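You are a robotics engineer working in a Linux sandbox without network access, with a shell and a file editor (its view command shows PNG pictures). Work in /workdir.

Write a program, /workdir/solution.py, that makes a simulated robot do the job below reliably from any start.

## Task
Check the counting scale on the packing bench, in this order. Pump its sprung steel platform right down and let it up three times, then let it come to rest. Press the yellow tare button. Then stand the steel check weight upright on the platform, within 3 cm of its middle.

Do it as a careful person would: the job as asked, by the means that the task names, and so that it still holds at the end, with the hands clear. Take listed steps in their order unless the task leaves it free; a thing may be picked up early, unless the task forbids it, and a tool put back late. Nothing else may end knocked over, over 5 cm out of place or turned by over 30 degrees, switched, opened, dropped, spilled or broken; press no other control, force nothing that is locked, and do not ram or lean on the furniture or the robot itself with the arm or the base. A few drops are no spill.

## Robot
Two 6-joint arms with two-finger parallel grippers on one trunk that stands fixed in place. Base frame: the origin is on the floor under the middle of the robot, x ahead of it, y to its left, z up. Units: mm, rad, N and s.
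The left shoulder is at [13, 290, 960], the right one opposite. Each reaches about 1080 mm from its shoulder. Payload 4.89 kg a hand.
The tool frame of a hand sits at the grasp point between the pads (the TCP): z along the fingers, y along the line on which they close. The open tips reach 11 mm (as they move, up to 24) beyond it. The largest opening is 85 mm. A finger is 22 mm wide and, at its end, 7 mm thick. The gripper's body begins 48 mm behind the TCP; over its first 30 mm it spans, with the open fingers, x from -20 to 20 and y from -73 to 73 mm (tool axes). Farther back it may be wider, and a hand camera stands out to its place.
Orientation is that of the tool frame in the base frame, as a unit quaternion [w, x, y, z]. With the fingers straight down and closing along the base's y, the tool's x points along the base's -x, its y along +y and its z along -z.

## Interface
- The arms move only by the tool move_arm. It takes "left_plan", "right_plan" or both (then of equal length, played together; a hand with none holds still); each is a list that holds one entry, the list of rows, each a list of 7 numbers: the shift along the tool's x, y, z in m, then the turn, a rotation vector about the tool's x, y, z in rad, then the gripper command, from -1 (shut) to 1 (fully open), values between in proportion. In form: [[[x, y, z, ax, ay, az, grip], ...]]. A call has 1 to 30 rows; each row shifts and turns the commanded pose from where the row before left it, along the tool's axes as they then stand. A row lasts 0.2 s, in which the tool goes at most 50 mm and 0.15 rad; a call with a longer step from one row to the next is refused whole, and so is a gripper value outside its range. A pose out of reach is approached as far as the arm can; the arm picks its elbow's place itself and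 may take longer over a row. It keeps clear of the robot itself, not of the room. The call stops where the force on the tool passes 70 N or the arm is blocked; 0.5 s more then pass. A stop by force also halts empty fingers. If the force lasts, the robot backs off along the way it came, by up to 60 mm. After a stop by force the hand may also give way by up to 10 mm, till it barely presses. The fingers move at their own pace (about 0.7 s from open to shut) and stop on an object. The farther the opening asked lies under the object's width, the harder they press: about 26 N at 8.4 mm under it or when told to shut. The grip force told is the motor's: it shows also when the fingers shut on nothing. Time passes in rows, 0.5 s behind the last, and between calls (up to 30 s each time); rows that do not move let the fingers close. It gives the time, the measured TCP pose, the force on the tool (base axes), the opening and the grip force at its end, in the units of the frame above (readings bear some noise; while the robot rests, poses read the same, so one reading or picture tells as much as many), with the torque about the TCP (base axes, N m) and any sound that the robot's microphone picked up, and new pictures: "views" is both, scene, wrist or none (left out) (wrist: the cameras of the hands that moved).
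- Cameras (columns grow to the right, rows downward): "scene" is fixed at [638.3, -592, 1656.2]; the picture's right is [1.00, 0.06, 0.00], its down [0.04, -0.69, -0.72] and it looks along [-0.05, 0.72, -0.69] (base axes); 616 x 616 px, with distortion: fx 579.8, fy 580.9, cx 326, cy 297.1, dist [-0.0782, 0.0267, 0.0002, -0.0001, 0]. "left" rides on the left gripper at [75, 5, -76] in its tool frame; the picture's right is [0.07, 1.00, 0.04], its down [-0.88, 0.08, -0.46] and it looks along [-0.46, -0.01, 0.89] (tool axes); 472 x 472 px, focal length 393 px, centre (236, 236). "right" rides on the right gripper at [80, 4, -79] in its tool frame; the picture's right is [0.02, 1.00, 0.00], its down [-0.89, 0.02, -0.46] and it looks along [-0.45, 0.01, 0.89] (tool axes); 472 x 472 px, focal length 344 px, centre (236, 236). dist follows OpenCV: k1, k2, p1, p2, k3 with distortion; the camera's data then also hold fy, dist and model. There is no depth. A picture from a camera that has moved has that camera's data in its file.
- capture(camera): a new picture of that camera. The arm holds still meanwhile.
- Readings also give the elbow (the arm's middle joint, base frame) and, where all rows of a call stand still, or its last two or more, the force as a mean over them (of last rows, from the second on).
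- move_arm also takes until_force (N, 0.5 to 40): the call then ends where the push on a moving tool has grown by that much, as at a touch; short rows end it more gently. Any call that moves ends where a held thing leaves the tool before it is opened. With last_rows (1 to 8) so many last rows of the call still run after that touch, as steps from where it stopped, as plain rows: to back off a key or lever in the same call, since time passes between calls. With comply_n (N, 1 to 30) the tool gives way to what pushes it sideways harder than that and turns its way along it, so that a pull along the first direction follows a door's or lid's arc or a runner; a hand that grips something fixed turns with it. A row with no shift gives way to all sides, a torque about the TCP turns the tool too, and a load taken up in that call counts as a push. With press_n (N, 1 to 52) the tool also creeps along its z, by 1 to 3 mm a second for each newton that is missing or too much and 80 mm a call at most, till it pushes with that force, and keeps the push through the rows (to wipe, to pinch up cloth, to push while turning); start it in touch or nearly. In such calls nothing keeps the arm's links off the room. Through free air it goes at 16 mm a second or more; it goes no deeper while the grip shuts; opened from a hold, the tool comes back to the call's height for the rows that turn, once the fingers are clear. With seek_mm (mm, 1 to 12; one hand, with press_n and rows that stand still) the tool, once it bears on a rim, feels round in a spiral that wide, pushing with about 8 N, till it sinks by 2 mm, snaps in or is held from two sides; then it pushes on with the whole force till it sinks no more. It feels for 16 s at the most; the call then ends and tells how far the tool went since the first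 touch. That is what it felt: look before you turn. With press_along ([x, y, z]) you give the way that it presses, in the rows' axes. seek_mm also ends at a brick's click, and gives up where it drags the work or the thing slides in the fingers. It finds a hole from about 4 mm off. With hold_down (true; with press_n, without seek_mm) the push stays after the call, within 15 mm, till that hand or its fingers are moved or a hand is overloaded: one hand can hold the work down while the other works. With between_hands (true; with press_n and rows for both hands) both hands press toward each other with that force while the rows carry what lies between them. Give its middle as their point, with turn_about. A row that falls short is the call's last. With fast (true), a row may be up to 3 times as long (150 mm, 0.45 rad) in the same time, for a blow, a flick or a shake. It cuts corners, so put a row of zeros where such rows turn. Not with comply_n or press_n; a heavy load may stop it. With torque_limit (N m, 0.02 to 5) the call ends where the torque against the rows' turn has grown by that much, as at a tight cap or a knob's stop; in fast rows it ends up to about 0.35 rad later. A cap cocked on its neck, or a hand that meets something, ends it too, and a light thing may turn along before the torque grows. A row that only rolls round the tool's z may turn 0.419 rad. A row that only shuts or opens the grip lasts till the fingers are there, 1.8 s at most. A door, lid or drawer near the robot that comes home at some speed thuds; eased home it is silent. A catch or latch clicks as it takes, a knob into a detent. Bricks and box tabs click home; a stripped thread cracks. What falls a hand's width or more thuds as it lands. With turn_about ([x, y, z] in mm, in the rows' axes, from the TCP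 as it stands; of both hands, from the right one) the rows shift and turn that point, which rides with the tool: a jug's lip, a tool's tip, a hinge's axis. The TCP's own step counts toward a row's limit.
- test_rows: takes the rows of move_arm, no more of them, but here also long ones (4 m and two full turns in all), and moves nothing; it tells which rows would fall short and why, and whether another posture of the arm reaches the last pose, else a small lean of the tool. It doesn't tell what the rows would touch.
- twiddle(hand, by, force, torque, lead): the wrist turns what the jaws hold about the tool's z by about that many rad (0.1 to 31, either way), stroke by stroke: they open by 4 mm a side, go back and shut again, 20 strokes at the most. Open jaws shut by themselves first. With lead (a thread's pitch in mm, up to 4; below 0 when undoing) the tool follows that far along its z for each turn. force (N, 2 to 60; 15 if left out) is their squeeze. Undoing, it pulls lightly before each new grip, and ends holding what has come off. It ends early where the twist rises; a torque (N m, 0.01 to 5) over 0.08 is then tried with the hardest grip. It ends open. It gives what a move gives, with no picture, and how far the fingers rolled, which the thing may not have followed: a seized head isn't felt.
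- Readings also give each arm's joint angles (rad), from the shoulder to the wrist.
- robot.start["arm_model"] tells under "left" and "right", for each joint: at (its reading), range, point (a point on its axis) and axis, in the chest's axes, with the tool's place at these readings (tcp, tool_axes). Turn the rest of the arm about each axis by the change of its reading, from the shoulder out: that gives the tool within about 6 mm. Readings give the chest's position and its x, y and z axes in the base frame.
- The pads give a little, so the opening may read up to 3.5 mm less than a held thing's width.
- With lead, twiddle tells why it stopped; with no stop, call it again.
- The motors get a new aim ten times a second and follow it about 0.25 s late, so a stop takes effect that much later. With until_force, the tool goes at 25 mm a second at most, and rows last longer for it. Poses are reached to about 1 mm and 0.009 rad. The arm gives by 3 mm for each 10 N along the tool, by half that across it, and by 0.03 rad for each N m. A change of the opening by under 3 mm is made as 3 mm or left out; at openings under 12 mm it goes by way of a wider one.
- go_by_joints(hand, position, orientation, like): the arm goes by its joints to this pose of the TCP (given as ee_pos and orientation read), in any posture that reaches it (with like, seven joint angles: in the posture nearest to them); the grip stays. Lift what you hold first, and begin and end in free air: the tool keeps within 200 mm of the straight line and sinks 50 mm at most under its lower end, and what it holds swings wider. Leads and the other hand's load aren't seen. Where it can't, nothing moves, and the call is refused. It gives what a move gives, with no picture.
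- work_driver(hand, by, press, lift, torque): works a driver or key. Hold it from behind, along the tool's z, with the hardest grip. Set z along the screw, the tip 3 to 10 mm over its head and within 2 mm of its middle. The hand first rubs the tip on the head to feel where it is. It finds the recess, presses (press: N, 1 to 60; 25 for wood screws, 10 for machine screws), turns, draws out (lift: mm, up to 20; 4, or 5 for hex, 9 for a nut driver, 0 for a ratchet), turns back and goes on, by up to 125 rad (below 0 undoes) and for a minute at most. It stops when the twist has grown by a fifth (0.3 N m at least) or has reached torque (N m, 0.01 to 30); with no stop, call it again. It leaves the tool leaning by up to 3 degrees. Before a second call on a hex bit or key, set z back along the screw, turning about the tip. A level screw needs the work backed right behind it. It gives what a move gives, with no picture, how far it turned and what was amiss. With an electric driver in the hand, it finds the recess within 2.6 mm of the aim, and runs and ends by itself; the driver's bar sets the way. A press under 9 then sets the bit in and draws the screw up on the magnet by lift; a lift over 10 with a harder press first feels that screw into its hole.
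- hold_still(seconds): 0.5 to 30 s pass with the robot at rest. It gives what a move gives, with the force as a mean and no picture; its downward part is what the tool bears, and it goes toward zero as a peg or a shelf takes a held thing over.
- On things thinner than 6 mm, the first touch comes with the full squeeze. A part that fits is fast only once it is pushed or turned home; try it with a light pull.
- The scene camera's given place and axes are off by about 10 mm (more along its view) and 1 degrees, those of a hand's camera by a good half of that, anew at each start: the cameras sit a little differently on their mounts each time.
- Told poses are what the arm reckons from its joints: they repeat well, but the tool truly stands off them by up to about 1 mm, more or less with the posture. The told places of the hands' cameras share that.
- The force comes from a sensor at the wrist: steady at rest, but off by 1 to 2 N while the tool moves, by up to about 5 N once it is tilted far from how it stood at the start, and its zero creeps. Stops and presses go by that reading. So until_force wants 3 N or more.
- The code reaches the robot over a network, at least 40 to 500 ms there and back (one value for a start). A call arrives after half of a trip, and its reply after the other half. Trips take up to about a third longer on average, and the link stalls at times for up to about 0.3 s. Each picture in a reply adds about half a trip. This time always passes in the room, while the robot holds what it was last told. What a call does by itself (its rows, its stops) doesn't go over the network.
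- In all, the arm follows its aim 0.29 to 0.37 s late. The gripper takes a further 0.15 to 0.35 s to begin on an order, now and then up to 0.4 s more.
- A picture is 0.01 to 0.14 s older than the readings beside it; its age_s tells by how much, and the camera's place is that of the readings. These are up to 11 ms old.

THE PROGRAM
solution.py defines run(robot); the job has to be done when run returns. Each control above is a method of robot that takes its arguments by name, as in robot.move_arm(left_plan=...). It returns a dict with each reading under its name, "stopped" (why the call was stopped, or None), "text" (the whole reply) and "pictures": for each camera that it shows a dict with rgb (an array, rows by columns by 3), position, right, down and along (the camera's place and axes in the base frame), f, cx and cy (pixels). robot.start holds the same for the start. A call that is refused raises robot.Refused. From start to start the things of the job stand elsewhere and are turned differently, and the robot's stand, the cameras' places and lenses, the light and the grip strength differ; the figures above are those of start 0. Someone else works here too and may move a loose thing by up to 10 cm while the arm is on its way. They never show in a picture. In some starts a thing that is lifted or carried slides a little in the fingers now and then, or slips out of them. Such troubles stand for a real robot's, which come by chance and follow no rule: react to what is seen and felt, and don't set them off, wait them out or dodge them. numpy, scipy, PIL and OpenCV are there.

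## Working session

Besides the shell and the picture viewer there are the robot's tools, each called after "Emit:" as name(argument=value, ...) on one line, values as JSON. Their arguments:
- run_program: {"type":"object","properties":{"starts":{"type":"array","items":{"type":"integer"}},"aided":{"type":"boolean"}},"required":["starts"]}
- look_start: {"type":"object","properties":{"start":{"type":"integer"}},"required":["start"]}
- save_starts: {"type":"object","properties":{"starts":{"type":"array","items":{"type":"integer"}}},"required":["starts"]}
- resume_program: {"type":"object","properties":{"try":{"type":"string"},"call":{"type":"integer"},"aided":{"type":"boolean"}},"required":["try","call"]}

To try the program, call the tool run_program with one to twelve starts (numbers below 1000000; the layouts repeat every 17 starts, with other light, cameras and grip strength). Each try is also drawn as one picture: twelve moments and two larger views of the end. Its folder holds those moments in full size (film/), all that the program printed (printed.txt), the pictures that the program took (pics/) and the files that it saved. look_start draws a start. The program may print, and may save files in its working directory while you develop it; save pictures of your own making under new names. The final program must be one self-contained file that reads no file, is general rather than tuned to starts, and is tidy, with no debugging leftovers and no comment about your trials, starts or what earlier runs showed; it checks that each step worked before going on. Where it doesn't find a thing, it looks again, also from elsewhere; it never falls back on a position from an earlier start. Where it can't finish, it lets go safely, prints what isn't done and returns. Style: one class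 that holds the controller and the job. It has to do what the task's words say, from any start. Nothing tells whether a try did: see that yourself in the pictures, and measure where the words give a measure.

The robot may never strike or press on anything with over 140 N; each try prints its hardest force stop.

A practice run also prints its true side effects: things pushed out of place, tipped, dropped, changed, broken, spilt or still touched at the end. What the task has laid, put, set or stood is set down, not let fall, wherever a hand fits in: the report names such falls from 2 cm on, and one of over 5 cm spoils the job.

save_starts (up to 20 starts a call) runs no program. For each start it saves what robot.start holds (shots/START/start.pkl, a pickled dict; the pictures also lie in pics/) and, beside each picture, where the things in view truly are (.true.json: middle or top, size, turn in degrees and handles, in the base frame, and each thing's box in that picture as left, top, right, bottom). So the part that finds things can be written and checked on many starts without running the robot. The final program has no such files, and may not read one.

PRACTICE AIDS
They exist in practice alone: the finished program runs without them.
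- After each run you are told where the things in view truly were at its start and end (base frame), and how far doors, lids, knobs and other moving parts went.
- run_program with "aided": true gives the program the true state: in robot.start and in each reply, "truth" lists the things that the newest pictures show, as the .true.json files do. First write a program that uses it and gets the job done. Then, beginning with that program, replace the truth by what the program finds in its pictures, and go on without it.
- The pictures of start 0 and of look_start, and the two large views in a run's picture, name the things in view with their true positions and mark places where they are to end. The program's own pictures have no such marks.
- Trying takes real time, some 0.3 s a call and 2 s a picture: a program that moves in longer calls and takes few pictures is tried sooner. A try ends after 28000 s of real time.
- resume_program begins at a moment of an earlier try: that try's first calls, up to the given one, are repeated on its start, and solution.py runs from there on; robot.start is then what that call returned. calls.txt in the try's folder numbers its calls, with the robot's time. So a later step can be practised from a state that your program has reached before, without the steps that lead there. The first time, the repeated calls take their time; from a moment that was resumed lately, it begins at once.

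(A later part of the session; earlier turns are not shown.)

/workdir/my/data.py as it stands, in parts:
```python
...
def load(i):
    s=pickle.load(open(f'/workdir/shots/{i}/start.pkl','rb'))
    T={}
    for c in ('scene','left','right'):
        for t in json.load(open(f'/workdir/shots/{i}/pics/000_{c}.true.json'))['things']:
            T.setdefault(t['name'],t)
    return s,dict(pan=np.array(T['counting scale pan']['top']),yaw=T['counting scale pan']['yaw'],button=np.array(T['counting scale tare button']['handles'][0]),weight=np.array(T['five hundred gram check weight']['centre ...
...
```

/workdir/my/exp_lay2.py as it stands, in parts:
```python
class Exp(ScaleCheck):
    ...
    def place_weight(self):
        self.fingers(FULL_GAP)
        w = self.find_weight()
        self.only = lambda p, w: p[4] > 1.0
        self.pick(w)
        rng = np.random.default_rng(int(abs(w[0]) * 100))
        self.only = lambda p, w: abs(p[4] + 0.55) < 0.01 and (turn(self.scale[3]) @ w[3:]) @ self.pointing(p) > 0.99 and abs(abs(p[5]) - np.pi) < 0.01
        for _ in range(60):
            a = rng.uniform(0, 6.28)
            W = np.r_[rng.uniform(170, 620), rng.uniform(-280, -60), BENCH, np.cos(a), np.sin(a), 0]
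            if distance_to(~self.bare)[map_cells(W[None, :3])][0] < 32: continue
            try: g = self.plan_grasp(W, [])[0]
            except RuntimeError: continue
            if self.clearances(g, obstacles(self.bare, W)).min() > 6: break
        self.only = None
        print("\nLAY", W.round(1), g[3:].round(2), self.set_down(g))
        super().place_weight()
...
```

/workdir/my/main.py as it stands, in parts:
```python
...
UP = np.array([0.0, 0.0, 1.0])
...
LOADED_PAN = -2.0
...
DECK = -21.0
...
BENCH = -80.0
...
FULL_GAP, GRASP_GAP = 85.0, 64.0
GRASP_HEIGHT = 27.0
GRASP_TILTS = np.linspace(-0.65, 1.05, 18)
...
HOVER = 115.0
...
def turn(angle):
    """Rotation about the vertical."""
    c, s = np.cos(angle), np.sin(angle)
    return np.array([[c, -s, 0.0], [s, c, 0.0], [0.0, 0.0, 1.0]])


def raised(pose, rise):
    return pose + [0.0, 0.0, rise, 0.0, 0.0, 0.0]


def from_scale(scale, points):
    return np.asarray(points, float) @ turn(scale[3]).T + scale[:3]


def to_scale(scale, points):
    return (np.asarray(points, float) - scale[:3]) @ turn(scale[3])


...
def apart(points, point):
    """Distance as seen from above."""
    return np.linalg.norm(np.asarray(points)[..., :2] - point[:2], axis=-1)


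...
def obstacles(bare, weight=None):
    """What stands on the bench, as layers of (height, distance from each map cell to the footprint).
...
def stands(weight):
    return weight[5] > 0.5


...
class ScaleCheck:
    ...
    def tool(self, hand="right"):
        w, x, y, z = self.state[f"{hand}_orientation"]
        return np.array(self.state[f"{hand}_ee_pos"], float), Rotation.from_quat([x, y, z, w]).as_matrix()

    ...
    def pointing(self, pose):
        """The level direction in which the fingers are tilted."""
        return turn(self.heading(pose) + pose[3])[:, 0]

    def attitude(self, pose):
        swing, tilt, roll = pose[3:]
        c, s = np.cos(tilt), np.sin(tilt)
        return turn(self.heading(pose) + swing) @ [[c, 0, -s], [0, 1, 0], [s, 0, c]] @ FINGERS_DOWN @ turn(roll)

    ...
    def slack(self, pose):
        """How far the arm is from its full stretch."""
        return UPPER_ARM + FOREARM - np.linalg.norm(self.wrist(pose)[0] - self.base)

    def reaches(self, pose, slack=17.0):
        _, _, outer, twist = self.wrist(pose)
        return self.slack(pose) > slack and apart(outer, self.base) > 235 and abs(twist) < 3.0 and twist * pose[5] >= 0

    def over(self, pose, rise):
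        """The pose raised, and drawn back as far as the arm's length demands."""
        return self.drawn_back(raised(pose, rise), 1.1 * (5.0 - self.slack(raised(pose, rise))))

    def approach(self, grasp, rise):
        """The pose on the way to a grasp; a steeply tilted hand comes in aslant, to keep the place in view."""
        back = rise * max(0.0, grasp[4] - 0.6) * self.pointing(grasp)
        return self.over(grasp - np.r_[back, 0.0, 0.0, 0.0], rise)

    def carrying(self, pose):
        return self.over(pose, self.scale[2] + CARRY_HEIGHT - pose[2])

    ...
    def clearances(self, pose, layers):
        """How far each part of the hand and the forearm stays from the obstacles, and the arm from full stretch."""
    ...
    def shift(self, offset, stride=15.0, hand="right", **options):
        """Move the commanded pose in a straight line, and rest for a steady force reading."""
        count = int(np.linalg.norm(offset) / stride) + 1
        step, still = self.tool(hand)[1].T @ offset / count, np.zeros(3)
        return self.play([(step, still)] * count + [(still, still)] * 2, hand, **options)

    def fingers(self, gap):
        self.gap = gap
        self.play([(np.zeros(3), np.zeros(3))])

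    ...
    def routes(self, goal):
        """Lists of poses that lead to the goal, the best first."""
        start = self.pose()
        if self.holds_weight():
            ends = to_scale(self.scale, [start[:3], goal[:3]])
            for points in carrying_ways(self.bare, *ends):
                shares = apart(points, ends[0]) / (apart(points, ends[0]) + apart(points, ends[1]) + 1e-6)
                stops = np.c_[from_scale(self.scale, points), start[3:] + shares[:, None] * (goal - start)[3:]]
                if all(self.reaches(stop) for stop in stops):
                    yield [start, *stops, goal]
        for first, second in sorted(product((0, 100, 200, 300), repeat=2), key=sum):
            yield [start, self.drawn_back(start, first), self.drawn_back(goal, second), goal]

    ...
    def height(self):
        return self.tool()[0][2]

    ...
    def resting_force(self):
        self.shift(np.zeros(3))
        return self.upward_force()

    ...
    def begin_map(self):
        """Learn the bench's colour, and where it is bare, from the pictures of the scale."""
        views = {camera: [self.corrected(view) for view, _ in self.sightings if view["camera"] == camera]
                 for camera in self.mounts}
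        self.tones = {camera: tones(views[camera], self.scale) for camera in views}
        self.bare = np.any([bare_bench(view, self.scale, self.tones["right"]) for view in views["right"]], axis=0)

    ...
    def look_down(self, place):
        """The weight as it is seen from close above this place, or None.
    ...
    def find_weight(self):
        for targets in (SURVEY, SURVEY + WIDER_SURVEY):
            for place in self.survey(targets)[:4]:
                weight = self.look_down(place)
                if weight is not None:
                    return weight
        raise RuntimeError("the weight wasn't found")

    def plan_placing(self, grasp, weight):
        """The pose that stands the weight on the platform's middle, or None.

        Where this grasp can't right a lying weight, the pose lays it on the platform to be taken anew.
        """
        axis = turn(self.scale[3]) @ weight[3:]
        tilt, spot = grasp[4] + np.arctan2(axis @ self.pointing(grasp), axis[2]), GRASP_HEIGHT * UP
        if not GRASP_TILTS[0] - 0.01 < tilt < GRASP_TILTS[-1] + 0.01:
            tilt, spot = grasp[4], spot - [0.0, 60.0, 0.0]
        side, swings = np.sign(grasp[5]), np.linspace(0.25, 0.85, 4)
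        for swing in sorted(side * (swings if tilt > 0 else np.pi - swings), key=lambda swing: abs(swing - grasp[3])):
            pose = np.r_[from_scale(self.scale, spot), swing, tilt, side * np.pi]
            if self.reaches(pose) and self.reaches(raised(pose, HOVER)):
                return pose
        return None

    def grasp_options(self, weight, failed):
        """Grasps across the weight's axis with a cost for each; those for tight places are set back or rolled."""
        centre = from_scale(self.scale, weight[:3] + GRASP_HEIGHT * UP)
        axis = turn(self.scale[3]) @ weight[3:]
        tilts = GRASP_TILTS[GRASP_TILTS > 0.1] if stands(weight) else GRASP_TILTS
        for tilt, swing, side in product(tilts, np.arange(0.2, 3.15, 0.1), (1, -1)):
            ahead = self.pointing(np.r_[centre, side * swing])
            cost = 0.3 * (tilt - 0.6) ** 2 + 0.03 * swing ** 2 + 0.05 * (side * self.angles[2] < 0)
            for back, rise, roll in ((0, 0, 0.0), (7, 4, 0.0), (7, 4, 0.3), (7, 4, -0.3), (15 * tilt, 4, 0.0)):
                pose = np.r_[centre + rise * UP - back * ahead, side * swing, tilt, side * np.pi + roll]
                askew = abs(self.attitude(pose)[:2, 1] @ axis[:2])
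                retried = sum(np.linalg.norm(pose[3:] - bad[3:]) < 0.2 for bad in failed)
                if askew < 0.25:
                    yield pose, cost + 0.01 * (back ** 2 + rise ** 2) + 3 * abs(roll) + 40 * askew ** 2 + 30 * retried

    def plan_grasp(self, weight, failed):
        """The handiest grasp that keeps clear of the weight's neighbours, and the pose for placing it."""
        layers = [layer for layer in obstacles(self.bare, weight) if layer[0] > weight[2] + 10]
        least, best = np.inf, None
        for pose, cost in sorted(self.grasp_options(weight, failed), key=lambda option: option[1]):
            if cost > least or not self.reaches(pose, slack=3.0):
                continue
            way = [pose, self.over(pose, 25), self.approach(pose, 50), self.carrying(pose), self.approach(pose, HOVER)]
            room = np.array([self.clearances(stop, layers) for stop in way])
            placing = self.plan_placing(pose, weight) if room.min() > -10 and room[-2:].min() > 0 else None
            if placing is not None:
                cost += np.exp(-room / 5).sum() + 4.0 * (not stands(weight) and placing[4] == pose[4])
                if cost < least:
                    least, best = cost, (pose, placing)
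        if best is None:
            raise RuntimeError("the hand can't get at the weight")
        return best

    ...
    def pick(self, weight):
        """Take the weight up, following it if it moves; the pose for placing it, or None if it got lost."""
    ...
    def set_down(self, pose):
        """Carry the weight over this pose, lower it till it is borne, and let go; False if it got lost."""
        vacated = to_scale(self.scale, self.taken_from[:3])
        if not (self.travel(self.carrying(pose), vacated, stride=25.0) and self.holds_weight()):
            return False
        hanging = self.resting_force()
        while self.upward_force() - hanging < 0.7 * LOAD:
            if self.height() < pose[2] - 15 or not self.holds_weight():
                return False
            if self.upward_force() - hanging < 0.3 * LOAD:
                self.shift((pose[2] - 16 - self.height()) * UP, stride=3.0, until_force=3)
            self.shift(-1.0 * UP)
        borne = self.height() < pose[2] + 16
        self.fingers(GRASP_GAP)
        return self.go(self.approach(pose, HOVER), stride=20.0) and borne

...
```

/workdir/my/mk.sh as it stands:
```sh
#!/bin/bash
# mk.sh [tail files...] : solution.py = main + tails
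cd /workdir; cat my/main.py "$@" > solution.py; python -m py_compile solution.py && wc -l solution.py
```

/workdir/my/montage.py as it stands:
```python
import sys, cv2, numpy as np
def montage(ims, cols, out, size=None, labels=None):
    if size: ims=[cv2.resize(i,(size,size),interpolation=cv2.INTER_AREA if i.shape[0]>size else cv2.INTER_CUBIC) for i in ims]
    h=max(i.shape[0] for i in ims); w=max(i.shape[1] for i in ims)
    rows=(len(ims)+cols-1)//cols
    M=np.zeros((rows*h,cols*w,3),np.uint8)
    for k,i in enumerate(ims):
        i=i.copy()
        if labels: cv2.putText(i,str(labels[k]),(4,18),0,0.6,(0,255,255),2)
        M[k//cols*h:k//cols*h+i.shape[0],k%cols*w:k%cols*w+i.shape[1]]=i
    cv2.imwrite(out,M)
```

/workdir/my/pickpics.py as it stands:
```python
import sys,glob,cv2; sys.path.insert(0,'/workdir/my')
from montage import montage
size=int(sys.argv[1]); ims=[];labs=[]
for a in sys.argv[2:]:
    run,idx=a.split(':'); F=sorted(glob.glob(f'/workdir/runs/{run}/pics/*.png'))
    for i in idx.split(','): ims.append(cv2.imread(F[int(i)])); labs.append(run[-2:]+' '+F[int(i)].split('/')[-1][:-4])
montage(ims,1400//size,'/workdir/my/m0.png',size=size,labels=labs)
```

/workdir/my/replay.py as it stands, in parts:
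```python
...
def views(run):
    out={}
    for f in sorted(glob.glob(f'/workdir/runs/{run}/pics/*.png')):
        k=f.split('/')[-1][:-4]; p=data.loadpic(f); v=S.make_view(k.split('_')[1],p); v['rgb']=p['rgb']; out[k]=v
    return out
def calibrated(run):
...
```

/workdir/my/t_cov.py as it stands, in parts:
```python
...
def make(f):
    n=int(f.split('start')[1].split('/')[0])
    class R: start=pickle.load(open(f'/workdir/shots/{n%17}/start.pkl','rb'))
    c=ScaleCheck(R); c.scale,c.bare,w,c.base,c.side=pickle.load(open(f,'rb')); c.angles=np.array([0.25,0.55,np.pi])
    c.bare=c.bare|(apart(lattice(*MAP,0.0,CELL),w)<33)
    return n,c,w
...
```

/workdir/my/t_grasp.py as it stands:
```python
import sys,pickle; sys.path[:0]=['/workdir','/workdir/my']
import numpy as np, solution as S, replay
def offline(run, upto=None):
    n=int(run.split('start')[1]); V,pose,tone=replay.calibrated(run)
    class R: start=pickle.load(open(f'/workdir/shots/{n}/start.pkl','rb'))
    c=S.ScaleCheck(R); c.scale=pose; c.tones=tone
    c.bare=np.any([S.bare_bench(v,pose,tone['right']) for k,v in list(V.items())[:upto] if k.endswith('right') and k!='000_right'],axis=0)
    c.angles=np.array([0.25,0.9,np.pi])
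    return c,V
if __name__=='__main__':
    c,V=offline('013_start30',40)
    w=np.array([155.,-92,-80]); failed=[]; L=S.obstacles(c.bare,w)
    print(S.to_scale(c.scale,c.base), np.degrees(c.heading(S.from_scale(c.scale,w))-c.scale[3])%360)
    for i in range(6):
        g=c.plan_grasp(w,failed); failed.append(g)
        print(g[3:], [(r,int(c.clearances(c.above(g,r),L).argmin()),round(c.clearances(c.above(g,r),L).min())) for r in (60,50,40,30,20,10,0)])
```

View /workdir/my/m0.png

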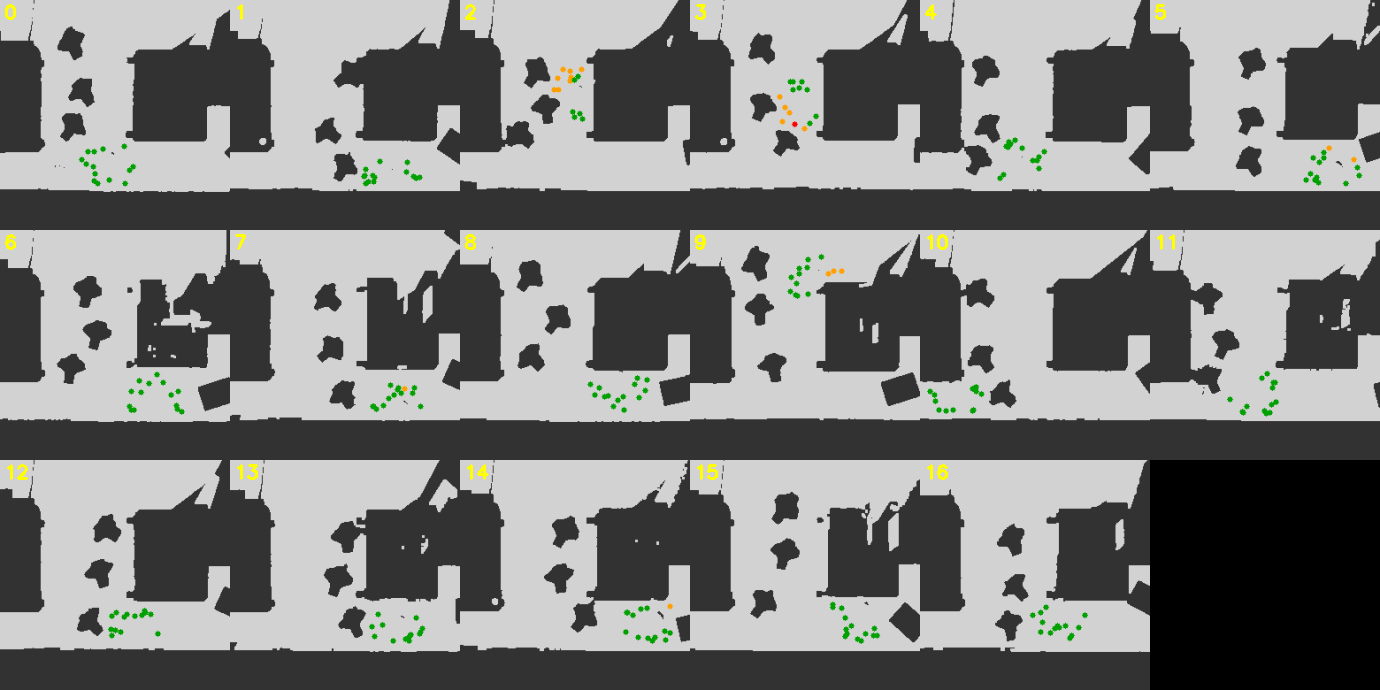

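```bash
cd /workdir/my && cat > t_cov2.py <<'E'
from t_cov import *
np.set_printoptions(suppress=True,precision=2,linewidth=200)
for f,res in pickle.load(open('cov.pkl','rb')):
    for W,room,_,d in res:
        if room is not None and room>-4: continue
        n,c,w=make(f); L=obstacles(c.bare,W)
        if room is not None:
            g,_=c.plan_grasp(W,[]); r=c.clearances(g,L); print(n%17,W[:2].round(),round(d),g[3:],[(int(i),round(r[i])) for i in np.argsort(r)[:3]]); continue
        best=[]
        for pose,cost in c.grasp_options(W,[]):
            if c.reaches(pose,3.0):
                way=[pose,c.over(pose,25),c.approach(pose,50),c.carrying(pose),c.approach(pose,HOVER)]
                r=np.array([c.clearances(s,L) for s in way]); best.append((r.min().round(),r[-2:].min().round(),np.unravel_index(r.argmin(),r.shape)[1],r[-2:].argmin()%r.shape[1],*pose[3:]))
        print(n%17,W[:2].round(),'NONE'); print(np.array(sorted(best)[::-1][:5])); print(np.array(sorted([b for b in best if b[1]>0])[::-1][:5]))
E
python t_cov2.py
```

```text
2 [319.  47.] 1034 [0.8  0.75 3.44] [(3, -8), (0, -6), (1, -6)]
2 [339.  76.] 1069 [0.6  0.95 2.84] [(13, -9), (15, -9), (4, -6)]
2 [323.   6.] 998 [-0.2   0.45 -3.14] [(14, -7), (12, -7), (13, -4)]
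2 [309.   7.] 994 [0.2  0.45 3.14] [(5, -8), (14, -7), (6, -4)]
2 [362.  70.] 1072 [0.7  1.05 3.14] [(13, -5), (12, -3), (6, -2)]
3 [ 343. -109.] NONE
[[ 6.   11.   14.   31.    0.5   0.15  3.44]
 [ 6.   11.   14.   31.    0.3   0.15  3.14]
 [ 6.   11.   14.   31.    0.2   0.15  3.14]
 [ 6.   11.    5.   31.    0.3   0.15  3.14]
 [ 5.   11.   14.   31.   -0.2   0.15 -3.14]]
[[ 6.   11.   14.   31.    0.5   0.15  3.44]
 [ 6.   11.   14.   31.    0.3   0.15  3.14]
 [ 6.   11.   14.   31.    0.2   0.15  3.14]
 [ 6.   11.    5.   31.    0.3   0.15  3.14]
 [ 5.   11.   14.   31.   -0.2   0.15 -3.14]]
3 [294. -16.] 986 [1.3  1.05 3.14] [(3, -8), (19, -7), (1, -6)]
3 [ 303. -102.] 908 [-1.3   0.55 -2.84] [(10, -8), (5, -7), (8, -6)]
9 [503. 172.] 961 [-0.8   0.75 -3.44] [(15, -5), (6, -2), (9, -1)]
9 [457. 163.] 932 [-1.2   0.95 -3.44] [(7, -6), (9, -1), (8, 1)]
9 [476. 173.] 950 [-0.6   0.65 -3.44] [(6, -4), (14, -1), (9, 1)]
14 [ 701. -184.] 1042 [-0.2   1.05 -2.84] [(0, -6), (14, -2), (11, -2)]
```

```bash
cd /workdir/my && cat > t_cov3.py <<'E'
from t_cov import *
ims=[];labs=[]
for f in ('019_start71','018_start54','019_start70'):
    n,c,w=make(f'/workdir/runs/{f}/map.pkl'); L=obstacles(c.bare,w)
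    im=cv2.cvtColor(np.uint8(c.bare)*160+50,cv2.COLOR_GRAY2BGR); im[L[4][1]==0]=(0,120,255); im[L[5][1]==0]=(0,0,200)
    ims.append(im[::-1][30:290,130:390].copy()); labs.append(f)
montage(ims,3,'/workdir/my/m0.png',size=400,labels=labs)
n,c,w=make('/workdir/runs/019_start71/map.pkl'); W=w.copy(); W[:2]=343,-109
print([ (round(t,2), c.plan_placing(np.r_[0,0,0,0.3,t,np.pi],W) is not None, round(c.slack(np.r_[from_scale(c.scale,[0,0,62]),0.25,t,np.pi]))) for t in GRASP_TILTS[8:13]])
E
python t_cov3.py
```

```text
[(np.float64(0.15), False, -36), (np.float64(0.25), False, -10), (np.float64(0.35), False, 14), (np.float64(0.45), False, 38), (np.float64(0.55), True, 60)]
```

View /workdir/my/m0.png

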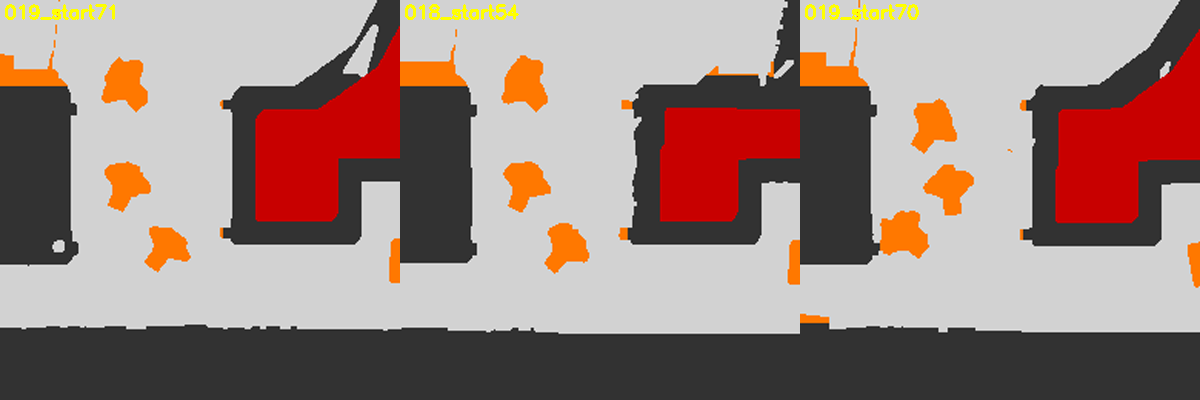

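```bash
cd /workdir && python - <<'E'
s=open('my/main.py').read()
def rep(a,b):
    global s
    assert s.count(a)==1,a
    s=s.replace(a,b)
old=s[s.index("    def plan_placing(self, grasp, weight):"):s.index("    def grasp_options(self, weight, failed):")]
rep(old,'''    def plan_placing(self, grasp, weight):
        """The pose that stands the weight on the platform's middle, or None.

        Where this grasp can't do that, the pose leaves the weight on the platform's front to be taken anew.
        """
        axis = turn(self.scale[3]) @ weight[3:]
        righting = grasp[4] + np.arctan2(axis @ self.pointing(grasp), axis[2])
        side, swings = np.sign(grasp[5]), np.linspace(0.25, 0.85, 4)
        for tilt, y in ((righting, 0.0), (righting, -85.0), (grasp[4], -60.0)):
            if not GRASP_TILTS[0] - 0.01 < tilt < GRASP_TILTS[-1] + 0.01:
                continue
            for swing in sorted(side * (swings if tilt > 0 else np.pi - swings), key=lambda s: abs(s - grasp[3])):
                pose = np.r_[from_scale(self.scale, [0.0, y, GRASP_HEIGHT]), swing, tilt, side * np.pi]
                if self.reaches(pose) and self.reaches(raised(pose, 60)):
                    return pose
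        return None

''')
rep("4.0 * (not stands(weight) and placing[4] == pose[4])","4.0 * (apart(placing, self.scale) > 1)")
rep("if all(self.reaches(stop) for stop in stops):","if all(self.reaches(stop, slack=3.0) for stop in stops):")
open('my/main.py','w').write(s)
E
cat > my/exp_move.py <<'E'


class Exp(ScaleCheck):
    only = None
    def grasp_options(self, weight, failed):
        for pose, cost in super().grasp_options(weight, failed):
            if self.only is None or self.only(pose): yield pose, cost
    def place_weight(self):
        self.begin_map(); self.fingers(FULL_GAP)
        w = self.find_weight()
        T = {(370, -44): [(343, -109), (303, -102), (298, -16)], (383, -13): [(323, 6), (362, 70), (330, 55)], (410, 139): [(476, 173), (503, 172)]}
        for t in T[min(T, key=lambda k: apart(w, np.array(k)))]:
            W = np.r_[t, BENCH, 0, 0, 1.0]
            self.only = lambda p: abs(abs(p[5]) - np.pi) < 0.01
            try:
                g = self.plan_grasp(W, [])[0]
                self.only = lambda p: abs(p[5] - g[5]) < 0.01 and abs(p[4] - g[4]) < 0.01
                self.plan_grasp(w, [])
            except RuntimeError:
                print("\nSKIP", t); continue
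            self.pick(w); self.only = None
            print("\nMOVE", t, g[3:].round(2), self.set_down(g))
            super().place_weight()
            w = self.look_down(np.r_[0, 0, LOADED_PAN])
def run(robot):
    Exp(robot).run()
E
awk 'length>120{print FILENAME": "FNR}' my/main.py; my/mk.sh my/dbg_tail.py my/exp_move.py
```

```text
1046 solution.py
```

Emit:
run_program(starts=[54,70,77], aided=true)

```text
start 54: the program ran to its end; ended at 570 s after 245 calls; force stops 0; side effects: check weight tipped; finished was pushed out of place; picture: runs/023_start54/film.png
truly, at the start (base frame, mm): counting scale platform middle [743.0, 236.0, 957.0], slid to 0.0 (shut -2.0, open 14.0); counting scale tare button middle [682.0, 44.0, 944.0], slid to -0.0 (shut 0.0, open 5.0); five hundred gram check weight middle [978.0, -52.0, 908.0], turned 30.0 degrees; counting scale pan top [743.0, 236.0, 961.0], turned -44.0 degrees
truly, at the end (base frame, mm): counting scale platform middle [743.0, 236.0, 956.0], slid to 2.0 (shut -2.0, open 14.0); counting scale tare button middle [682.0, 44.0, 944.0], slid to -0.0 (shut 0.0, open 5.0); five hundred gram check weight middle [701.0, 192.0, 980.0], turned -92.0 degrees; counting scale pan top [743.0, 236.0, 960.0], turned -44.0 degrees; finished sensor middle [837.0, 83.0, 918.0], turned -77.0 degrees; finished sensor middle [842.0, -106.0, 918.0], turned -83.0 degrees; pens drawer middle [713.0, 104.0, 754.0], slid to 0.0 (shut 0.0, open 408.0)
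truly, parts that move: counting scale platform slides from -2 (shut) to 14 (open) mm: 0 at the start, 0 to 14 on the way, 2 at the end; counting scale tare button slides from 0 (shut) to 5 (open) mm: -0 at the start, -0 to 5 on the way, -0 at the end; pens drawer slides from 0 (shut) to 408 (open) mm: 0 at the start, 0 to 0 on the way, 0 at the end; blisters drawer slides from 0 (shut) to 408 (open) mm: 0 at the start, 0 to 0 on the way, 0 at the end; blister sealer ram slides from 0 (shut) to 55 (open) mm: 0 at the start, 0 to 0 on the way, 0 at the end
DBG scale [741.88 236.23 961.37   5.52] 3
; survey [[366, -45], [356, -186], [282, -63]]; 0.78@370,-44; 
SKIP (343, -109)

SKIP (303, -102)
0.83@370,-43; 0.79@369,-43; pick [-0.2   0.45 -3.14] 42.2; 
MOVE (298, -16) [-0.5   0.45 -3.14] False
survey [[317, -25], [329, -154], [342, -210]]; 0.88@317,-25 L-6; 0.86@316,-22 L-7; pick [-0.7   0.55 -2.84] 42.2; 0.66@9,-55 L41; 0.86@2,-49 L40; pick [-0.7   0.65 -3.14] 41.4; 0.70@-2,-55 L40; 0.86@-2,-56 L40; pick [-0.7   0.65 -3.14] 40.7; 0.74@6,-67 L40; 0.87@-1,-59 L41; pick [-0.7   0.65 -3.14] 40.7; 0.76@5,-66 L41; 0.86@2,-62 L42; pick [-0.6   0.65 -3.14] 40.7; 0.70@7,-63 L39; 0.86@1,-58 L40; pick [-0.7   0.65 -3.14] 40.7; 0.74@5,-66 L41; 0.87@3,-65 L42; pick [-0.6   0.65 -3.14] 40.7; The weight slipped out while carried, or wasn't felt to stand.
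0.60@21,-40 L39; 0.87@18,-41 L40; pick [-0.7   0.65 -3.14] 40.7; 0.75@7,-66 L41; 0.87@3,-62 L41; Stopped, as the weight couldn't be stood on the platform. Not done: standing the weight on the platform.

start 70: the program ran to its end; ended at 140 s after 61 calls; force stops 0; side effects: none; picture: runs/023_start70/film.png
truly, at the start (base frame, mm): counting scale platform middle [734.0, 210.0, 957.0], slid to 0.0 (shut -2.0, open 14.0); counting scale tare button middle [673.0, 18.0, 943.0], slid to -0.0 (shut 0.0, open 5.0); five hundred gram check weight middle [999.0, -66.0, 907.0], turned 159.0 degrees; counting scale pan top [734.0, 210.0, 961.0], turned -44.0 degrees
truly, at the end (base frame, mm): counting scale platform middle [734.0, 210.0, 957.0], slid to 0.0 (shut -2.0, open 14.0); counting scale tare button middle [673.0, 18.0, 943.0], slid to -0.0 (shut 0.0, open 5.0); five hundred gram check weight middle [1066.0, 8.0, 907.0], turned 160.0 degrees; counting scale pan top [734.0, 210.0, 961.0], turned -44.0 degrees; finished sensor middle [891.0, -32.0, 918.0], turned -36.0 degrees; finished sensor middle [949.0, 80.0, 918.0], turned -80.0 degrees; finished sensor middle [766.0, -35.0, 918.0], turned 7.0 degrees; blister sealer ram middle [1078.0, -239.0, 1094.0], slid to 0.0 (shut 0.0, open 55.0); pens drawer middle [703.0, 78.0, 753.0], slid to 0.0 (shut 0.0, open 408.0); blister sealer lever middle [1149.0, -253.0, 1392.0], turned to -0.0 degrees (shut 0.0, open 80.0)
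truly, parts that move: counting scale platform slides from -2 (shut) to 14 (open) mm: 0 at the start, 0 to 14 on the way, 0 at the end; counting scale tare button slides from 0 (shut) to 5 (open) mm: -0 at the start, -0 to 5 on the way, -0 at the end; pens drawer slides from 0 (shut) to 408 (open) mm: 0 at the start, 0 to 0 on the way, 0 at the end; blisters drawer slides from 0 (shut) to 408 (open) mm: 0 at the start, 0 to 0 on the way, 0 at the end; blister sealer ram slides from 0 (shut) to 55 (open) mm: 0 at the start, 0 to 0 on the way, 0 at the end; blister sealer lever turns from 0 (shut) to 80 (open) degrees: -0 at the start, -0 to -0 on the way, -0 at the end; blister sealer heat switch turns from 0 (shut) to 90 (open) degrees: 0 at the start, 0 to 0 on the way, 0 at the end
DBG scale [734.52 210.23 960.55   5.51] 3
; survey [[382, -14], [312, -76], [202, 88]]; 0.81@382,-12; 0.91@383,-13; none; The weight had moved or wasn't reached.
0.84@378,85; Stopped, as the hand can't get at the weight. Not done: standing the weight on the platform.

start 77: the program ran to its end; ended at 482 s after 171 calls; force stops 0; side effects: none; picture: runs/023_start77/film.png
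truly, at the start (base frame, mm): counting scale platform middle [722.0, -301.0, 960.0], slid to 0.0 (shut -2.0, open 14.0); counting scale tare button middle [553.0, -410.0, 946.0], slid to -0.0 (shut 0.0, open 5.0); five hundred gram check weight middle [907.0, -693.0, 911.0], turned 49.0 degrees; counting scale pan top [722.0, -301.0, 964.0], turned -84.0 degrees
truly, at the end (base frame, mm): counting scale platform middle [722.0, -301.0, 958.0], slid to 2.0 (shut -2.0, open 14.0); counting scale tare button middle [553.0, -410.0, 946.0], slid to -0.0 (shut 0.0, open 5.0); five hundred gram check weight middle [728.0, -306.0, 989.0], turned 35.0 degrees; counting scale pan top [722.0, -301.0, 962.0], turned -84.0 degrees; finished sensor middle [779.0, -519.0, 921.0], turned -83.0 degrees; pens drawer middle [614.0, -383.0, 756.0], slid to 0.0 (shut 0.0, open 408.0); finished sensor middle [595.0, -585.0, 921.0], turned -71.0 degrees; finished sensor middle [925.0, -495.0, 921.0], turned -60.0 degrees
truly, parts that move: counting scale platform slides from -2 (shut) to 14 (open) mm: 0 at the start, 0 to 14 on the way, 2 at the end; counting scale tare button slides from 0 (shut) to 5 (open) mm: -0 at the start, -0 to 5 on the way, -0 at the end; pens drawer slides from 0 (shut) to 408 (open) mm: 0 at the start, 0 to 0 on the way, 0 at the end; blisters drawer slides from 0 (shut) to 408 (open) mm: 0 at the start, 0 to 0 on the way, 0 at the end; blister sealer ram slides from 0 (shut) to 55 (open) mm: 0 at the start, 0 to 0 on the way, 0 at the end; blister sealer heat switch turns from 0 (shut) to 90 (open) degrees: 0 at the start, 0 to 0 on the way, 0 at the end
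DBG scale [ 722.1  -301.2   964.59    4.82] 3
; survey [[408, 139], [228, -164], [303, -152]]; 0.85@410,139; 0.83@410,140; 0.91@411,140; pick [-1.4   0.75 -3.14] 42.0; 
MOVE (476, 173) [-1.1   0.75 -3.14] True
survey [[458, 164], [228, -165], [302, -152]]; 0.85@459,162; 0.92@459,163; 0.90@460,163; pick [-0.5   0.65 -3.44] 40.8; 0.77@4,7; 0.77@4,7; 0.78@4,7; 0.78@4,7; pick [-0.2   0.85 -3.14] 42.0; 
MOVE (503, 172) [-0.8   0.85 -3.14] True
survey [[494, 172], [302, -152], [228, -164]]; travel False; travel False; 0.83@493,170; 0.80@495,172; 0.85@495,171; pick [-0.6   0.75 -3.44] 40.8; 0.77@6,7; 0.76@6,7; Done: the platform is pumped, the scale is tared and the weight stands on it.
```

```bash
cd /workdir && python - <<'E'
s=open('my/main.py').read()
def rep(a,b):
    global s
    assert s.count(a)==1,a
    s=s.replace(a,b)
old=s[s.index("    def plan_placing(self, grasp, weight):"):s.index("    def grasp_options(self, weight, failed):")]
rep(old,'''    def plan_placing(self, grasp, weight):
        """The pose that stands the weight on the platform's middle, and its cost (infinite if there is none).

        Where this grasp can't do that, the pose leaves the weight on the platform's front to be taken anew:
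        standing, or else lying with its knob turned toward the arm.
        """
        axis = turn(self.scale[3]) @ weight[3:]
        ahead, side = axis @ self.pointing(grasp), np.sign(grasp[5])
        righting = grasp[4] + np.arctan2(ahead, axis[2])
        options = []
        for swing in side * np.linspace(0.25, np.pi - 0.25, 14):
            if GRASP_TILTS[0] - 0.01 < righting < GRASP_TILTS[-1] + 0.01 and np.cos(swing) * np.sign(righting) > 0.6:
                turning = 0.01 * abs(swing - grasp[3])
                options += [(turning, 0.0, swing, righting), (4 + turning, -85.0, swing, righting)]
            if not stands(weight):
                options.append((10 + 5 * ahead * np.cos(swing), -75.0, swing, grasp[4]))
        for cost, y, swing, tilt in sorted(options):
            pose = np.r_[from_scale(self.scale, [0.0, y, GRASP_HEIGHT]), swing, tilt, side * np.pi]
            if self.reaches(pose) and self.reaches(raised(pose, 60)):
                return pose, cost
        return None, np.inf

''')
rep('''            placing = self.plan_placing(pose, weight) if room.min() > -10 and room[-2:].min() > 0 else None
            if placing is not None:
                cost += np.exp(-room / 5).sum() + 4.0 * (apart(placing, self.scale) > 1)
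                if cost < least:
                    least, best = cost, (pose, placing)
''','''            cost += np.exp(-room / 5).sum()
            if cost < least and room.min() > -10 and room[-2:].min() > 0:
                placing, effort = self.plan_placing(pose, weight)
                if cost + effort < least:
                    least, best = cost + effort, (pose, placing)
''')
rep('''        hanging = self.resting_force()
''','''        hanging, down = self.resting_force(), (pose - self.carrying(pose))[:3]
''')
rep("self.shift((pose[2] - 16 - self.height()) * UP, stride=3.0, until_force=3)","self.shift((pose[2] - 16 - self.height()) * down / down[2], stride=3.0, until_force=3)")
open('my/main.py','w').write(s)
E
awk 'length>120{print FILENAME": "FNR}' my/main.py; my/mk.sh; cd my; cat > t_cov4.py <<'E'
from t_cov import *
np.set_printoptions(suppress=True,precision=2,linewidth=200)
def chain(a):
    f,x,y,z,deg=a
    n,c,w=make(f'/workdir/runs/{f}/map.pkl'); a=np.radians(deg); W=np.array([x,y,z,np.cos(a),np.sin(a),0.]); out=f"{n%17} {x},{y} {deg}:"; t=time.time()
    for i in range(5):
        try: g,p=c.plan_grasp(W,[])
        except RuntimeError: out+=' NONE'; break
        ax=turn(-c.scale[3])@c.attitude(p)@c.attitude(np.r_[g[:5],p[5]]).T@turn(c.scale[3])@W[3:]
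        W=np.r_[to_scale(c.scale,p[:3])[:2],LOADED_PAN,ax if ax[2]<0.5 else UP]; c.angles=p[3:]
        out+=f" g{g[3:5]}>p{p[3:5]}"
        if stands(W) and apart(W,np.zeros(3))<1: out+=' OK'; break
    return out+f" {time.time()-t:.0f}s"
if __name__=='__main__':
    A=[('018_start56',0,-60,-2,d) for d in range(0,360,40)]+[('018_start54',370,-44,-80,d) for d in range(0,360,45)]+[('018_start56',330,-230,-80,d) for d in range(10,360,60)]
    print('\n'.join(Pool(2).map(chain,A)))
E
OMP_NUM_THREADS=1 timeout 560 python t_cov4.py
```

```text
997 solution.py
5 0,-60 0: g[1.5  0.95]>p[ 2.69 -0.62] OK 0s
5 0,-60 40: g[-0.7   1.05]>p[-1.27  1.05] g[1.6  0.95]>p[ 2.69 -0.62] OK 2s
5 0,-60 80: g[-3.1  -0.45]>p[-1.88 -0.45] g[1.2  0.85]>p[1.47 0.85] g[ 1.8  -0.55]>p[0.86 1.02] OK 3s
5 0,-60 120: g[0.7  0.85]>p[1.47 0.85] g[ 1.8  -0.55]>p[0.86 1.02] OK 2s
5 0,-60 160: g[1.4  0.85]>p[1.47 0.85] g[ 1.8  -0.55]>p[0.86 1.02] OK 2s
5 0,-60 200: g[-1.1   0.95]>p[-2.28 -0.62] OK 0s
5 0,-60 240: g[-0.4   0.95]>p[-2.28 -0.62] OK 0s
5 0,-60 280: g[0.3  0.95]>p[ 2.69 -0.62] OK 0s
5 0,-60 320: g[1.   0.95]>p[ 2.69 -0.62] OK 0s
3 370,-44 0: g[-0.7   0.55]>p[-1.06  0.55] g[-1.4  -0.55]>p[-0.86  1.02] OK 1s
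3 370,-44 45: g[-0.2   0.45]>p[-1.06  0.45] g[-1.5  -0.55]>p[-0.86  1.02] OK 2s
3 370,-44 90: g[0.6  0.55]>p[1.47 0.55] g[ 1.7  -0.55]>p[0.86 1.02] OK 2s
3 370,-44 135: g[1.   0.55]>p[1.47 0.55] g[-1.3   0.95]>p[-2.28 -0.62] OK 1s
3 370,-44 180: g[-0.7   0.55]>p[-0.25  0.55] g[-0.6   0.95]>p[-2.28 -0.62] OK 1s
3 370,-44 225: g[-0.2   0.45]>p[-0.25  0.45] g[-0.3   0.95]>p[-2.28 -0.62] OK 1s
3 370,-44 270: g[-2.5  -0.55]>p[-0.86  1.02] OK 1s
3 370,-44 315: g[1.   0.55]>p[0.25 0.55] g[0.6  0.95]>p[ 2.49 -0.62] OK 1s
5 330,-230 10: g[-0.8   1.05]>p[-1.27  1.05] g[1.6  0.95]>p[ 2.69 -0.62] OK 2s
5 330,-230 70: g[-2.6   0.25]>p[-0.25  0.25] g[-0.6   0.95]>p[-2.28 -0.62] OK 1s
5 330,-230 130: g[1.2  1.05]>p[1.47 1.05] g[-1.3   0.95]>p[-2.28 -0.62] OK 2s
5 330,-230 190: g[-0.8   1.05]>p[-2.69 -0.52] OK 1s
5 330,-230 250: g[-2.6   0.25]>p[-0.66  0.25] g[-1.    1.05]>p[-1.27  1.05] g[-1.6  -0.55]>p[-0.86  1.02] OK 3s
5 330,-230 310: g[1.2  1.05]>p[ 2.89 -0.52] OK 1s
```

```bash
cd /workdir && cat > my/exp_resume.py <<'E'


class Exp(ScaleCheck):
    def find_scale(self):
        import sys, pickle
        self.scale, self.mounts, views, self.angles = pickle.load(open("/workdir/my/resume.pkl", "rb"))
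        self.sightings = [(v, None) for v in views]
        self.angles = least_squares(lambda a: (self.attitude(np.r_[self.tool()[0], a]) - self.tool()[1]).ravel(), self.angles).x
        print("angles", self.angles.round(2))
    def pump(self): pass
    def let_rest(self): pass
    def tare(self): pass
class Proxy:
    def __init__(self, robot):
        import pickle
        self.r = robot
        self.start = pickle.load(open("/workdir/my/resume_start.pkl", "rb"))
    def __getattr__(self, k): return getattr(self.r, k)
def run(robot):
    c = Exp(Proxy(robot)); c.state = robot.hold_still(seconds=0.5); c.run()
E
cat > my/prep_resume.py <<'E'
import sys,pickle,shutil; sys.path[:0]=['/workdir','/workdir/my']
import numpy as np, replay
run,side=sys.argv[1],float(sys.argv[2]); replay.calibrated(run); V=replay.views(run)
keys=['000_scene']+[k for k in V if k.endswith('right') and k!='000_right'][:2]
pose,err=pickle.load(open(f'/workdir/runs/{run}/cal.pkl','rb'))
pickle.dump((pose,err,[V[k] for k in keys],np.array([0.25*side,0.55,np.pi*side])),open('/workdir/my/resume.pkl','wb'))
shutil.copy(f"/workdir/shots/{run.split('start')[1]}/start.pkl",'/workdir/my/resume_start.pkl')
E
tail -n 8 runs/023_start70/calls.txt; python my/pickpics.py 460 023_start70:-3,-2,-1
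```

```text
54 128.2 s move_arm
55 128.4 s capture
56 129.7 s move_arm
57 132.1 s move_arm
58 134.3 s move_arm
59 134.5 s capture
60 136.0 s move_arm
61 139.8 s move_arm
```

Emit:
save_starts(starts=[70])

```text
shots/70: start.pkl, pics/000_scene.true.json, pics/000_right.true.json, pics/000_left.true.json
```

View /workdir/my/m0.png

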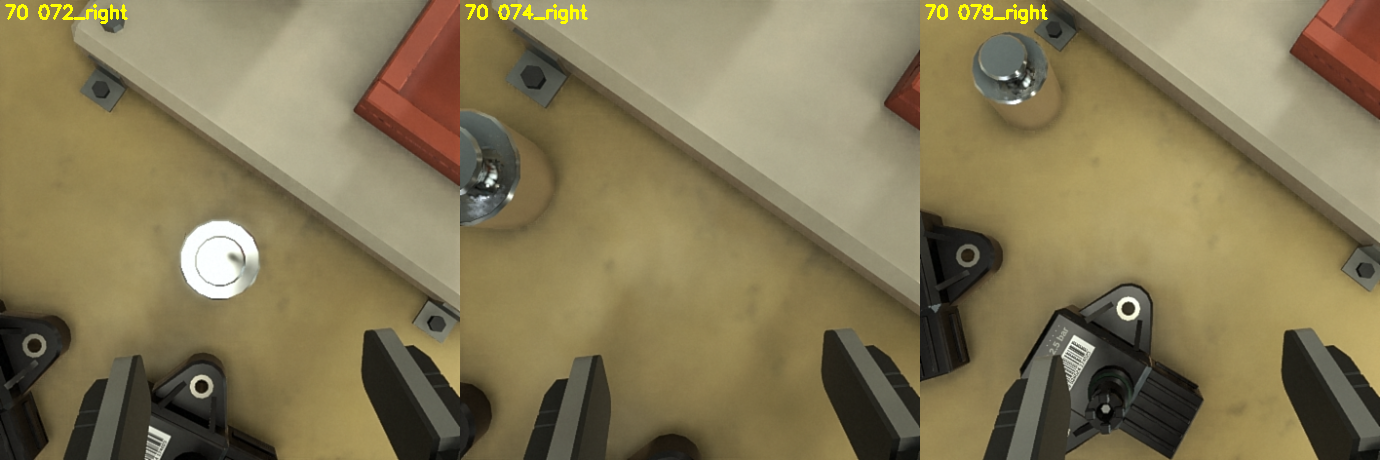

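```bash
cd /workdir && python my/prep_resume.py 023_start70 -1 && my/mk.sh my/dbg_tail.py my/exp_resume.py
```

```text
1045 solution.py
```

Emit:
resume_program(try="023_start70", call=59, aided=true)

```text
start 70: the program ran to its end; ended at 149 s after 7 calls; force stops 0; side effects: none; picture: runs/025_start70/film.png
truly, at the start (base frame, mm): counting scale platform middle [734.0, 210.0, 957.0], slid to 0.0 (shut -2.0, open 14.0); counting scale tare button middle [673.0, 18.0, 943.0], slid to -0.0 (shut 0.0, open 5.0); five hundred gram check weight middle [999.0, -66.0, 907.0], turned 159.0 degrees; counting scale pan top [734.0, 210.0, 961.0], turned -44.0 degrees
truly, at the end (base frame, mm): counting scale platform middle [734.0, 210.0, 957.0], slid to 0.0 (shut -2.0, open 14.0); counting scale tare button middle [673.0, 18.0, 943.0], slid to -0.0 (shut 0.0, open 5.0); five hundred gram check weight middle [1066.0, 8.0, 907.0], turned 160.0 degrees; counting scale pan top [734.0, 210.0, 961.0], turned -44.0 degrees; finished sensor middle [891.0, -32.0, 918.0], turned -36.0 degrees; finished sensor middle [949.0, 80.0, 918.0], turned -80.0 degrees; finished sensor middle [766.0, -35.0, 918.0], turned 7.0 degrees; blister sealer ram middle [1078.0, -239.0, 1094.0], slid to 0.0 (shut 0.0, open 55.0); pens drawer middle [703.0, 78.0, 753.0], slid to 0.0 (shut 0.0, open 408.0)
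truly, parts that move: counting scale platform slides from -2 (shut) to 14 (open) mm: 0 at the start, 0 to 14 on the way, 0 at the end; counting scale tare button slides from 0 (shut) to 5 (open) mm: -0 at the start, -0 to 5 on the way, -0 at the end; pens drawer slides from 0 (shut) to 408 (open) mm: 0 at the start, 0 to 0 on the way, 0 at the end; blisters drawer slides from 0 (shut) to 408 (open) mm: 0 at the start, 0 to 0 on the way, 0 at the end; blister sealer ram slides from 0 (shut) to 55 (open) mm: 0 at the start, 0 to 0 on the way, 0 at the end; blister sealer lever turns from 0 (shut) to 80 (open) degrees: -0 at the start, -0 to -0 on the way, -0 at the end; blister sealer heat switch turns from 0 (shut) to 90 (open) degrees: 0 at the start, 0 to 0 on the way, 0 at the end
angles [-0.26  0.55 -3.15]
travel False; travel False; travel False; travel False; survey [[374, 84], [202, 88], [266, -32]]; travel False; travel False; 0.80@378,86; Stopped, as the hand can't get at the weight. Not done: standing the weight on the platform.
```

```bash
cd /workdir && my/mk.sh && cd my && cat > t_far.py <<'E'
from t_grasp import *
from solution import *
np.set_printoptions(suppress=True,precision=2,linewidth=200)
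c,V=offline('023_start70'); pickle.dump(c.bare,open('resume_bare.pkl','wb')); c.angles=np.array([-.25,.55,-np.pi])
W=np.array([378,85,-80,0,0,1.]); L=obstacles(c.bare,W); best=[]
print(apart(from_scale(c.scale,W[:3]),c.base), c.base, c.side)
for pose,cost in c.grasp_options(W,[]):
    if c.reaches(pose,-8.0):
        way=[pose,c.over(pose,25),c.approach(pose,50),c.carrying(pose),c.approach(pose,HOVER)]
        r=np.array([c.clearances(s,L) for s in way])[:,:-1]; best.append((r.min().round(),r[-2:].min().round(),np.unravel_index(r.argmin(),r.shape)[1],r[-2:].argmin()%r.shape[1],*pose[3:],c.slack(pose),apart(pose,from_scale(c.scale,W[:3]))))
print(np.array(sorted(best)[::-1][:8])); print(np.array(sorted([b for b in best if b[-2]>3])[::-1][:8]))
try: print(c.plan_grasp(W,[]))
except RuntimeError as e: print(e)
E
python t_far.py
```

```text
997 solution.py
1091.947770554751 [  60.04 -420.09  960.1 ] 134.10795833700007
[[ 9.   50.   15.   12.    0.5   1.05  3.14 -0.75 15.75]
 [ 7.   52.    8.   12.    0.5   0.95  3.14 -5.95 14.25]
 [ 5.   60.   15.   12.    0.4   0.95  3.14 -0.5  14.25]
 [ 5.   59.    8.    7.    0.4   0.95  3.14 -7.6   7.  ]
 [ 4.   56.    8.    2.    0.4   0.95  2.84 -7.6   7.  ]
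 [ 2.   57.   19.    4.    0.4   1.05  2.84 -3.4   7.  ]
 [ 2.   57.    8.    0.    0.3   0.95  2.84 -4.09  7.  ]
 [ 2.   56.   19.    7.    0.4   1.05  3.14 -3.4   7.  ]]
[[  0.    55.    15.     7.     0.4    1.05   3.14   5.17  15.75]
 [ -2.    59.    15.     7.     0.3    0.95   3.14   3.17  14.25]
 [-10.    55.    15.     7.     0.3    1.05   3.14   9.2   15.75]
 [-12.    60.    26.     7.     0.2    0.95   3.14   4.93  14.25]]
(array([1052.49,   -2.29,  911.59,    0.4 ,    1.05,    3.14]), array([734.5 , 210.22, 987.59,   0.45,   1.05,   3.14]))
```

```bash
cd /workdir && python - <<'E'
s=open('my/exp_resume.py').read()
s=s.replace("    def pump(self): pass\n","""    def pump(self): pass
    def begin_map(self):
        import pickle
        super().begin_map(); self.bare |= pickle.load(open("/workdir/my/resume_bare.pkl", "rb"))
""")
open('my/exp_resume.py','w').write(s)
E
my/mk.sh my/dbg_tail.py my/exp_resume.py
```

```text
1048 solution.py
```

Emit:
resume_program(try="023_start70", call=59, aided=true)

```text
start 70: the program ran to its end; ended at 222 s after 36 calls; force stops 0; side effects: none; picture: runs/026_start70/film.png
truly, at the start (base frame, mm): counting scale platform middle [734.0, 210.0, 957.0], slid to 0.0 (shut -2.0, open 14.0); counting scale tare button middle [673.0, 18.0, 943.0], slid to -0.0 (shut 0.0, open 5.0); five hundred gram check weight middle [999.0, -66.0, 907.0], turned 159.0 degrees; counting scale pan top [734.0, 210.0, 961.0], turned -44.0 degrees
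truly, at the end (base frame, mm): counting scale platform middle [734.0, 210.0, 955.0], slid to 2.0 (shut -2.0, open 14.0); counting scale tare button middle [673.0, 18.0, 943.0], slid to -0.0 (shut 0.0, open 5.0); five hundred gram check weight middle [744.0, 226.0, 985.0], turned -179.0 degrees; counting scale pan top [734.0, 210.0, 959.0], turned -44.0 degrees; finished sensor middle [766.0, -35.0, 918.0], turned 7.0 degrees; finished sensor middle [891.0, -32.0, 918.0], turned -36.0 degrees; finished sensor middle [949.0, 80.0, 918.0], turned -80.0 degrees
truly, parts that move: counting scale platform slides from -2 (shut) to 14 (open) mm: 0 at the start, 0 to 2.2 on the way, 2 at the end; counting scale tare button slides from 0 (shut) to 5 (open) mm: -0 at the start, -0 to -0 on the way, -0 at the end; blister sealer ram slides from 0 (shut) to 55 (open) mm: 0 at the start, 0 to 0 on the way, 0 at the end; pens drawer slides from 0 (shut) to 408 (open) mm: 0 at the start, 0 to 0 on the way, 0 at the end; blister sealer lever turns from 0 (shut) to 80 (open) degrees: -0 at the start, -0 to -0 on the way, -0 at the end; blister sealer heat switch turns from 0 (shut) to 90 (open) degrees: 0 at the start, 0 to 0 on the way, 0 at the end; blisters drawer slides from 0 (shut) to 408 (open) mm: 0 at the start, 0 to 0 on the way, 0 at the end
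angles [-0.26  0.55 -3.15]
survey [[378, 86], [313, -78], [202, 88]]; 0.90@379,85; 0.87@379,86; 0.89@379,86; pick [0.4  1.05 3.14] 41.9; 0.80@-4,20; Done: the platform is pumped, the scale is tared and the weight stands on it.
```

```bash
cd /workdir && python - <<'E'
s=open('my/main.py').read()
def rep(a,b):
    global s
    assert s.count(a)==1,a
    s=s.replace(a,b)
rep('''        righting = grasp[4] + np.arctan2(ahead, axis[2])
''','''        righting = grasp[4] + np.arctan2(ahead, axis[2])
        held = self.attitude(grasp).T @ (from_scale(self.scale, weight[:3] + GRASP_HEIGHT * UP) - grasp[:3])
''')
rep('''            if self.reaches(pose) and self.reaches(raised(pose, 60)):
''','''            pose[:3] -= self.attitude(pose) @ held
            if self.reaches(pose) and self.reaches(raised(pose, 60)):
''')
rep("if cost > least or not self.reaches(pose, slack=3.0):","if cost > least or not self.reaches(pose, slack=0.0):")
open('my/main.py','w').write(s)
t=open('my/exp_lay2.py').read()
t=t.replace("        self.fingers(FULL_GAP)\n","        self.begin_map(); self.fingers(FULL_GAP)\n")
t=t.replace("        super().place_weight()\n","""        self.only = lambda p, w: w[2] > DECK or (0.2 < p[4] < 0.7 and (turn(self.scale[3]) @ w[3:]) @ self.pointing(p) > 0)
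        super().place_weight()
""")
t=t.replace("rng.uniform(170, 620), rng.uniform(-280, -60)","rng.uniform(170, 400), rng.uniform(-280, -200)")
open('my/exp_lay3.py','w').write(t)
E
awk 'length>120{print FILENAME": "FNR}' my/main.py; my/mk.sh my/dbg_tail.py my/exp_lay3.py
```

```text
1054 solution.py
```

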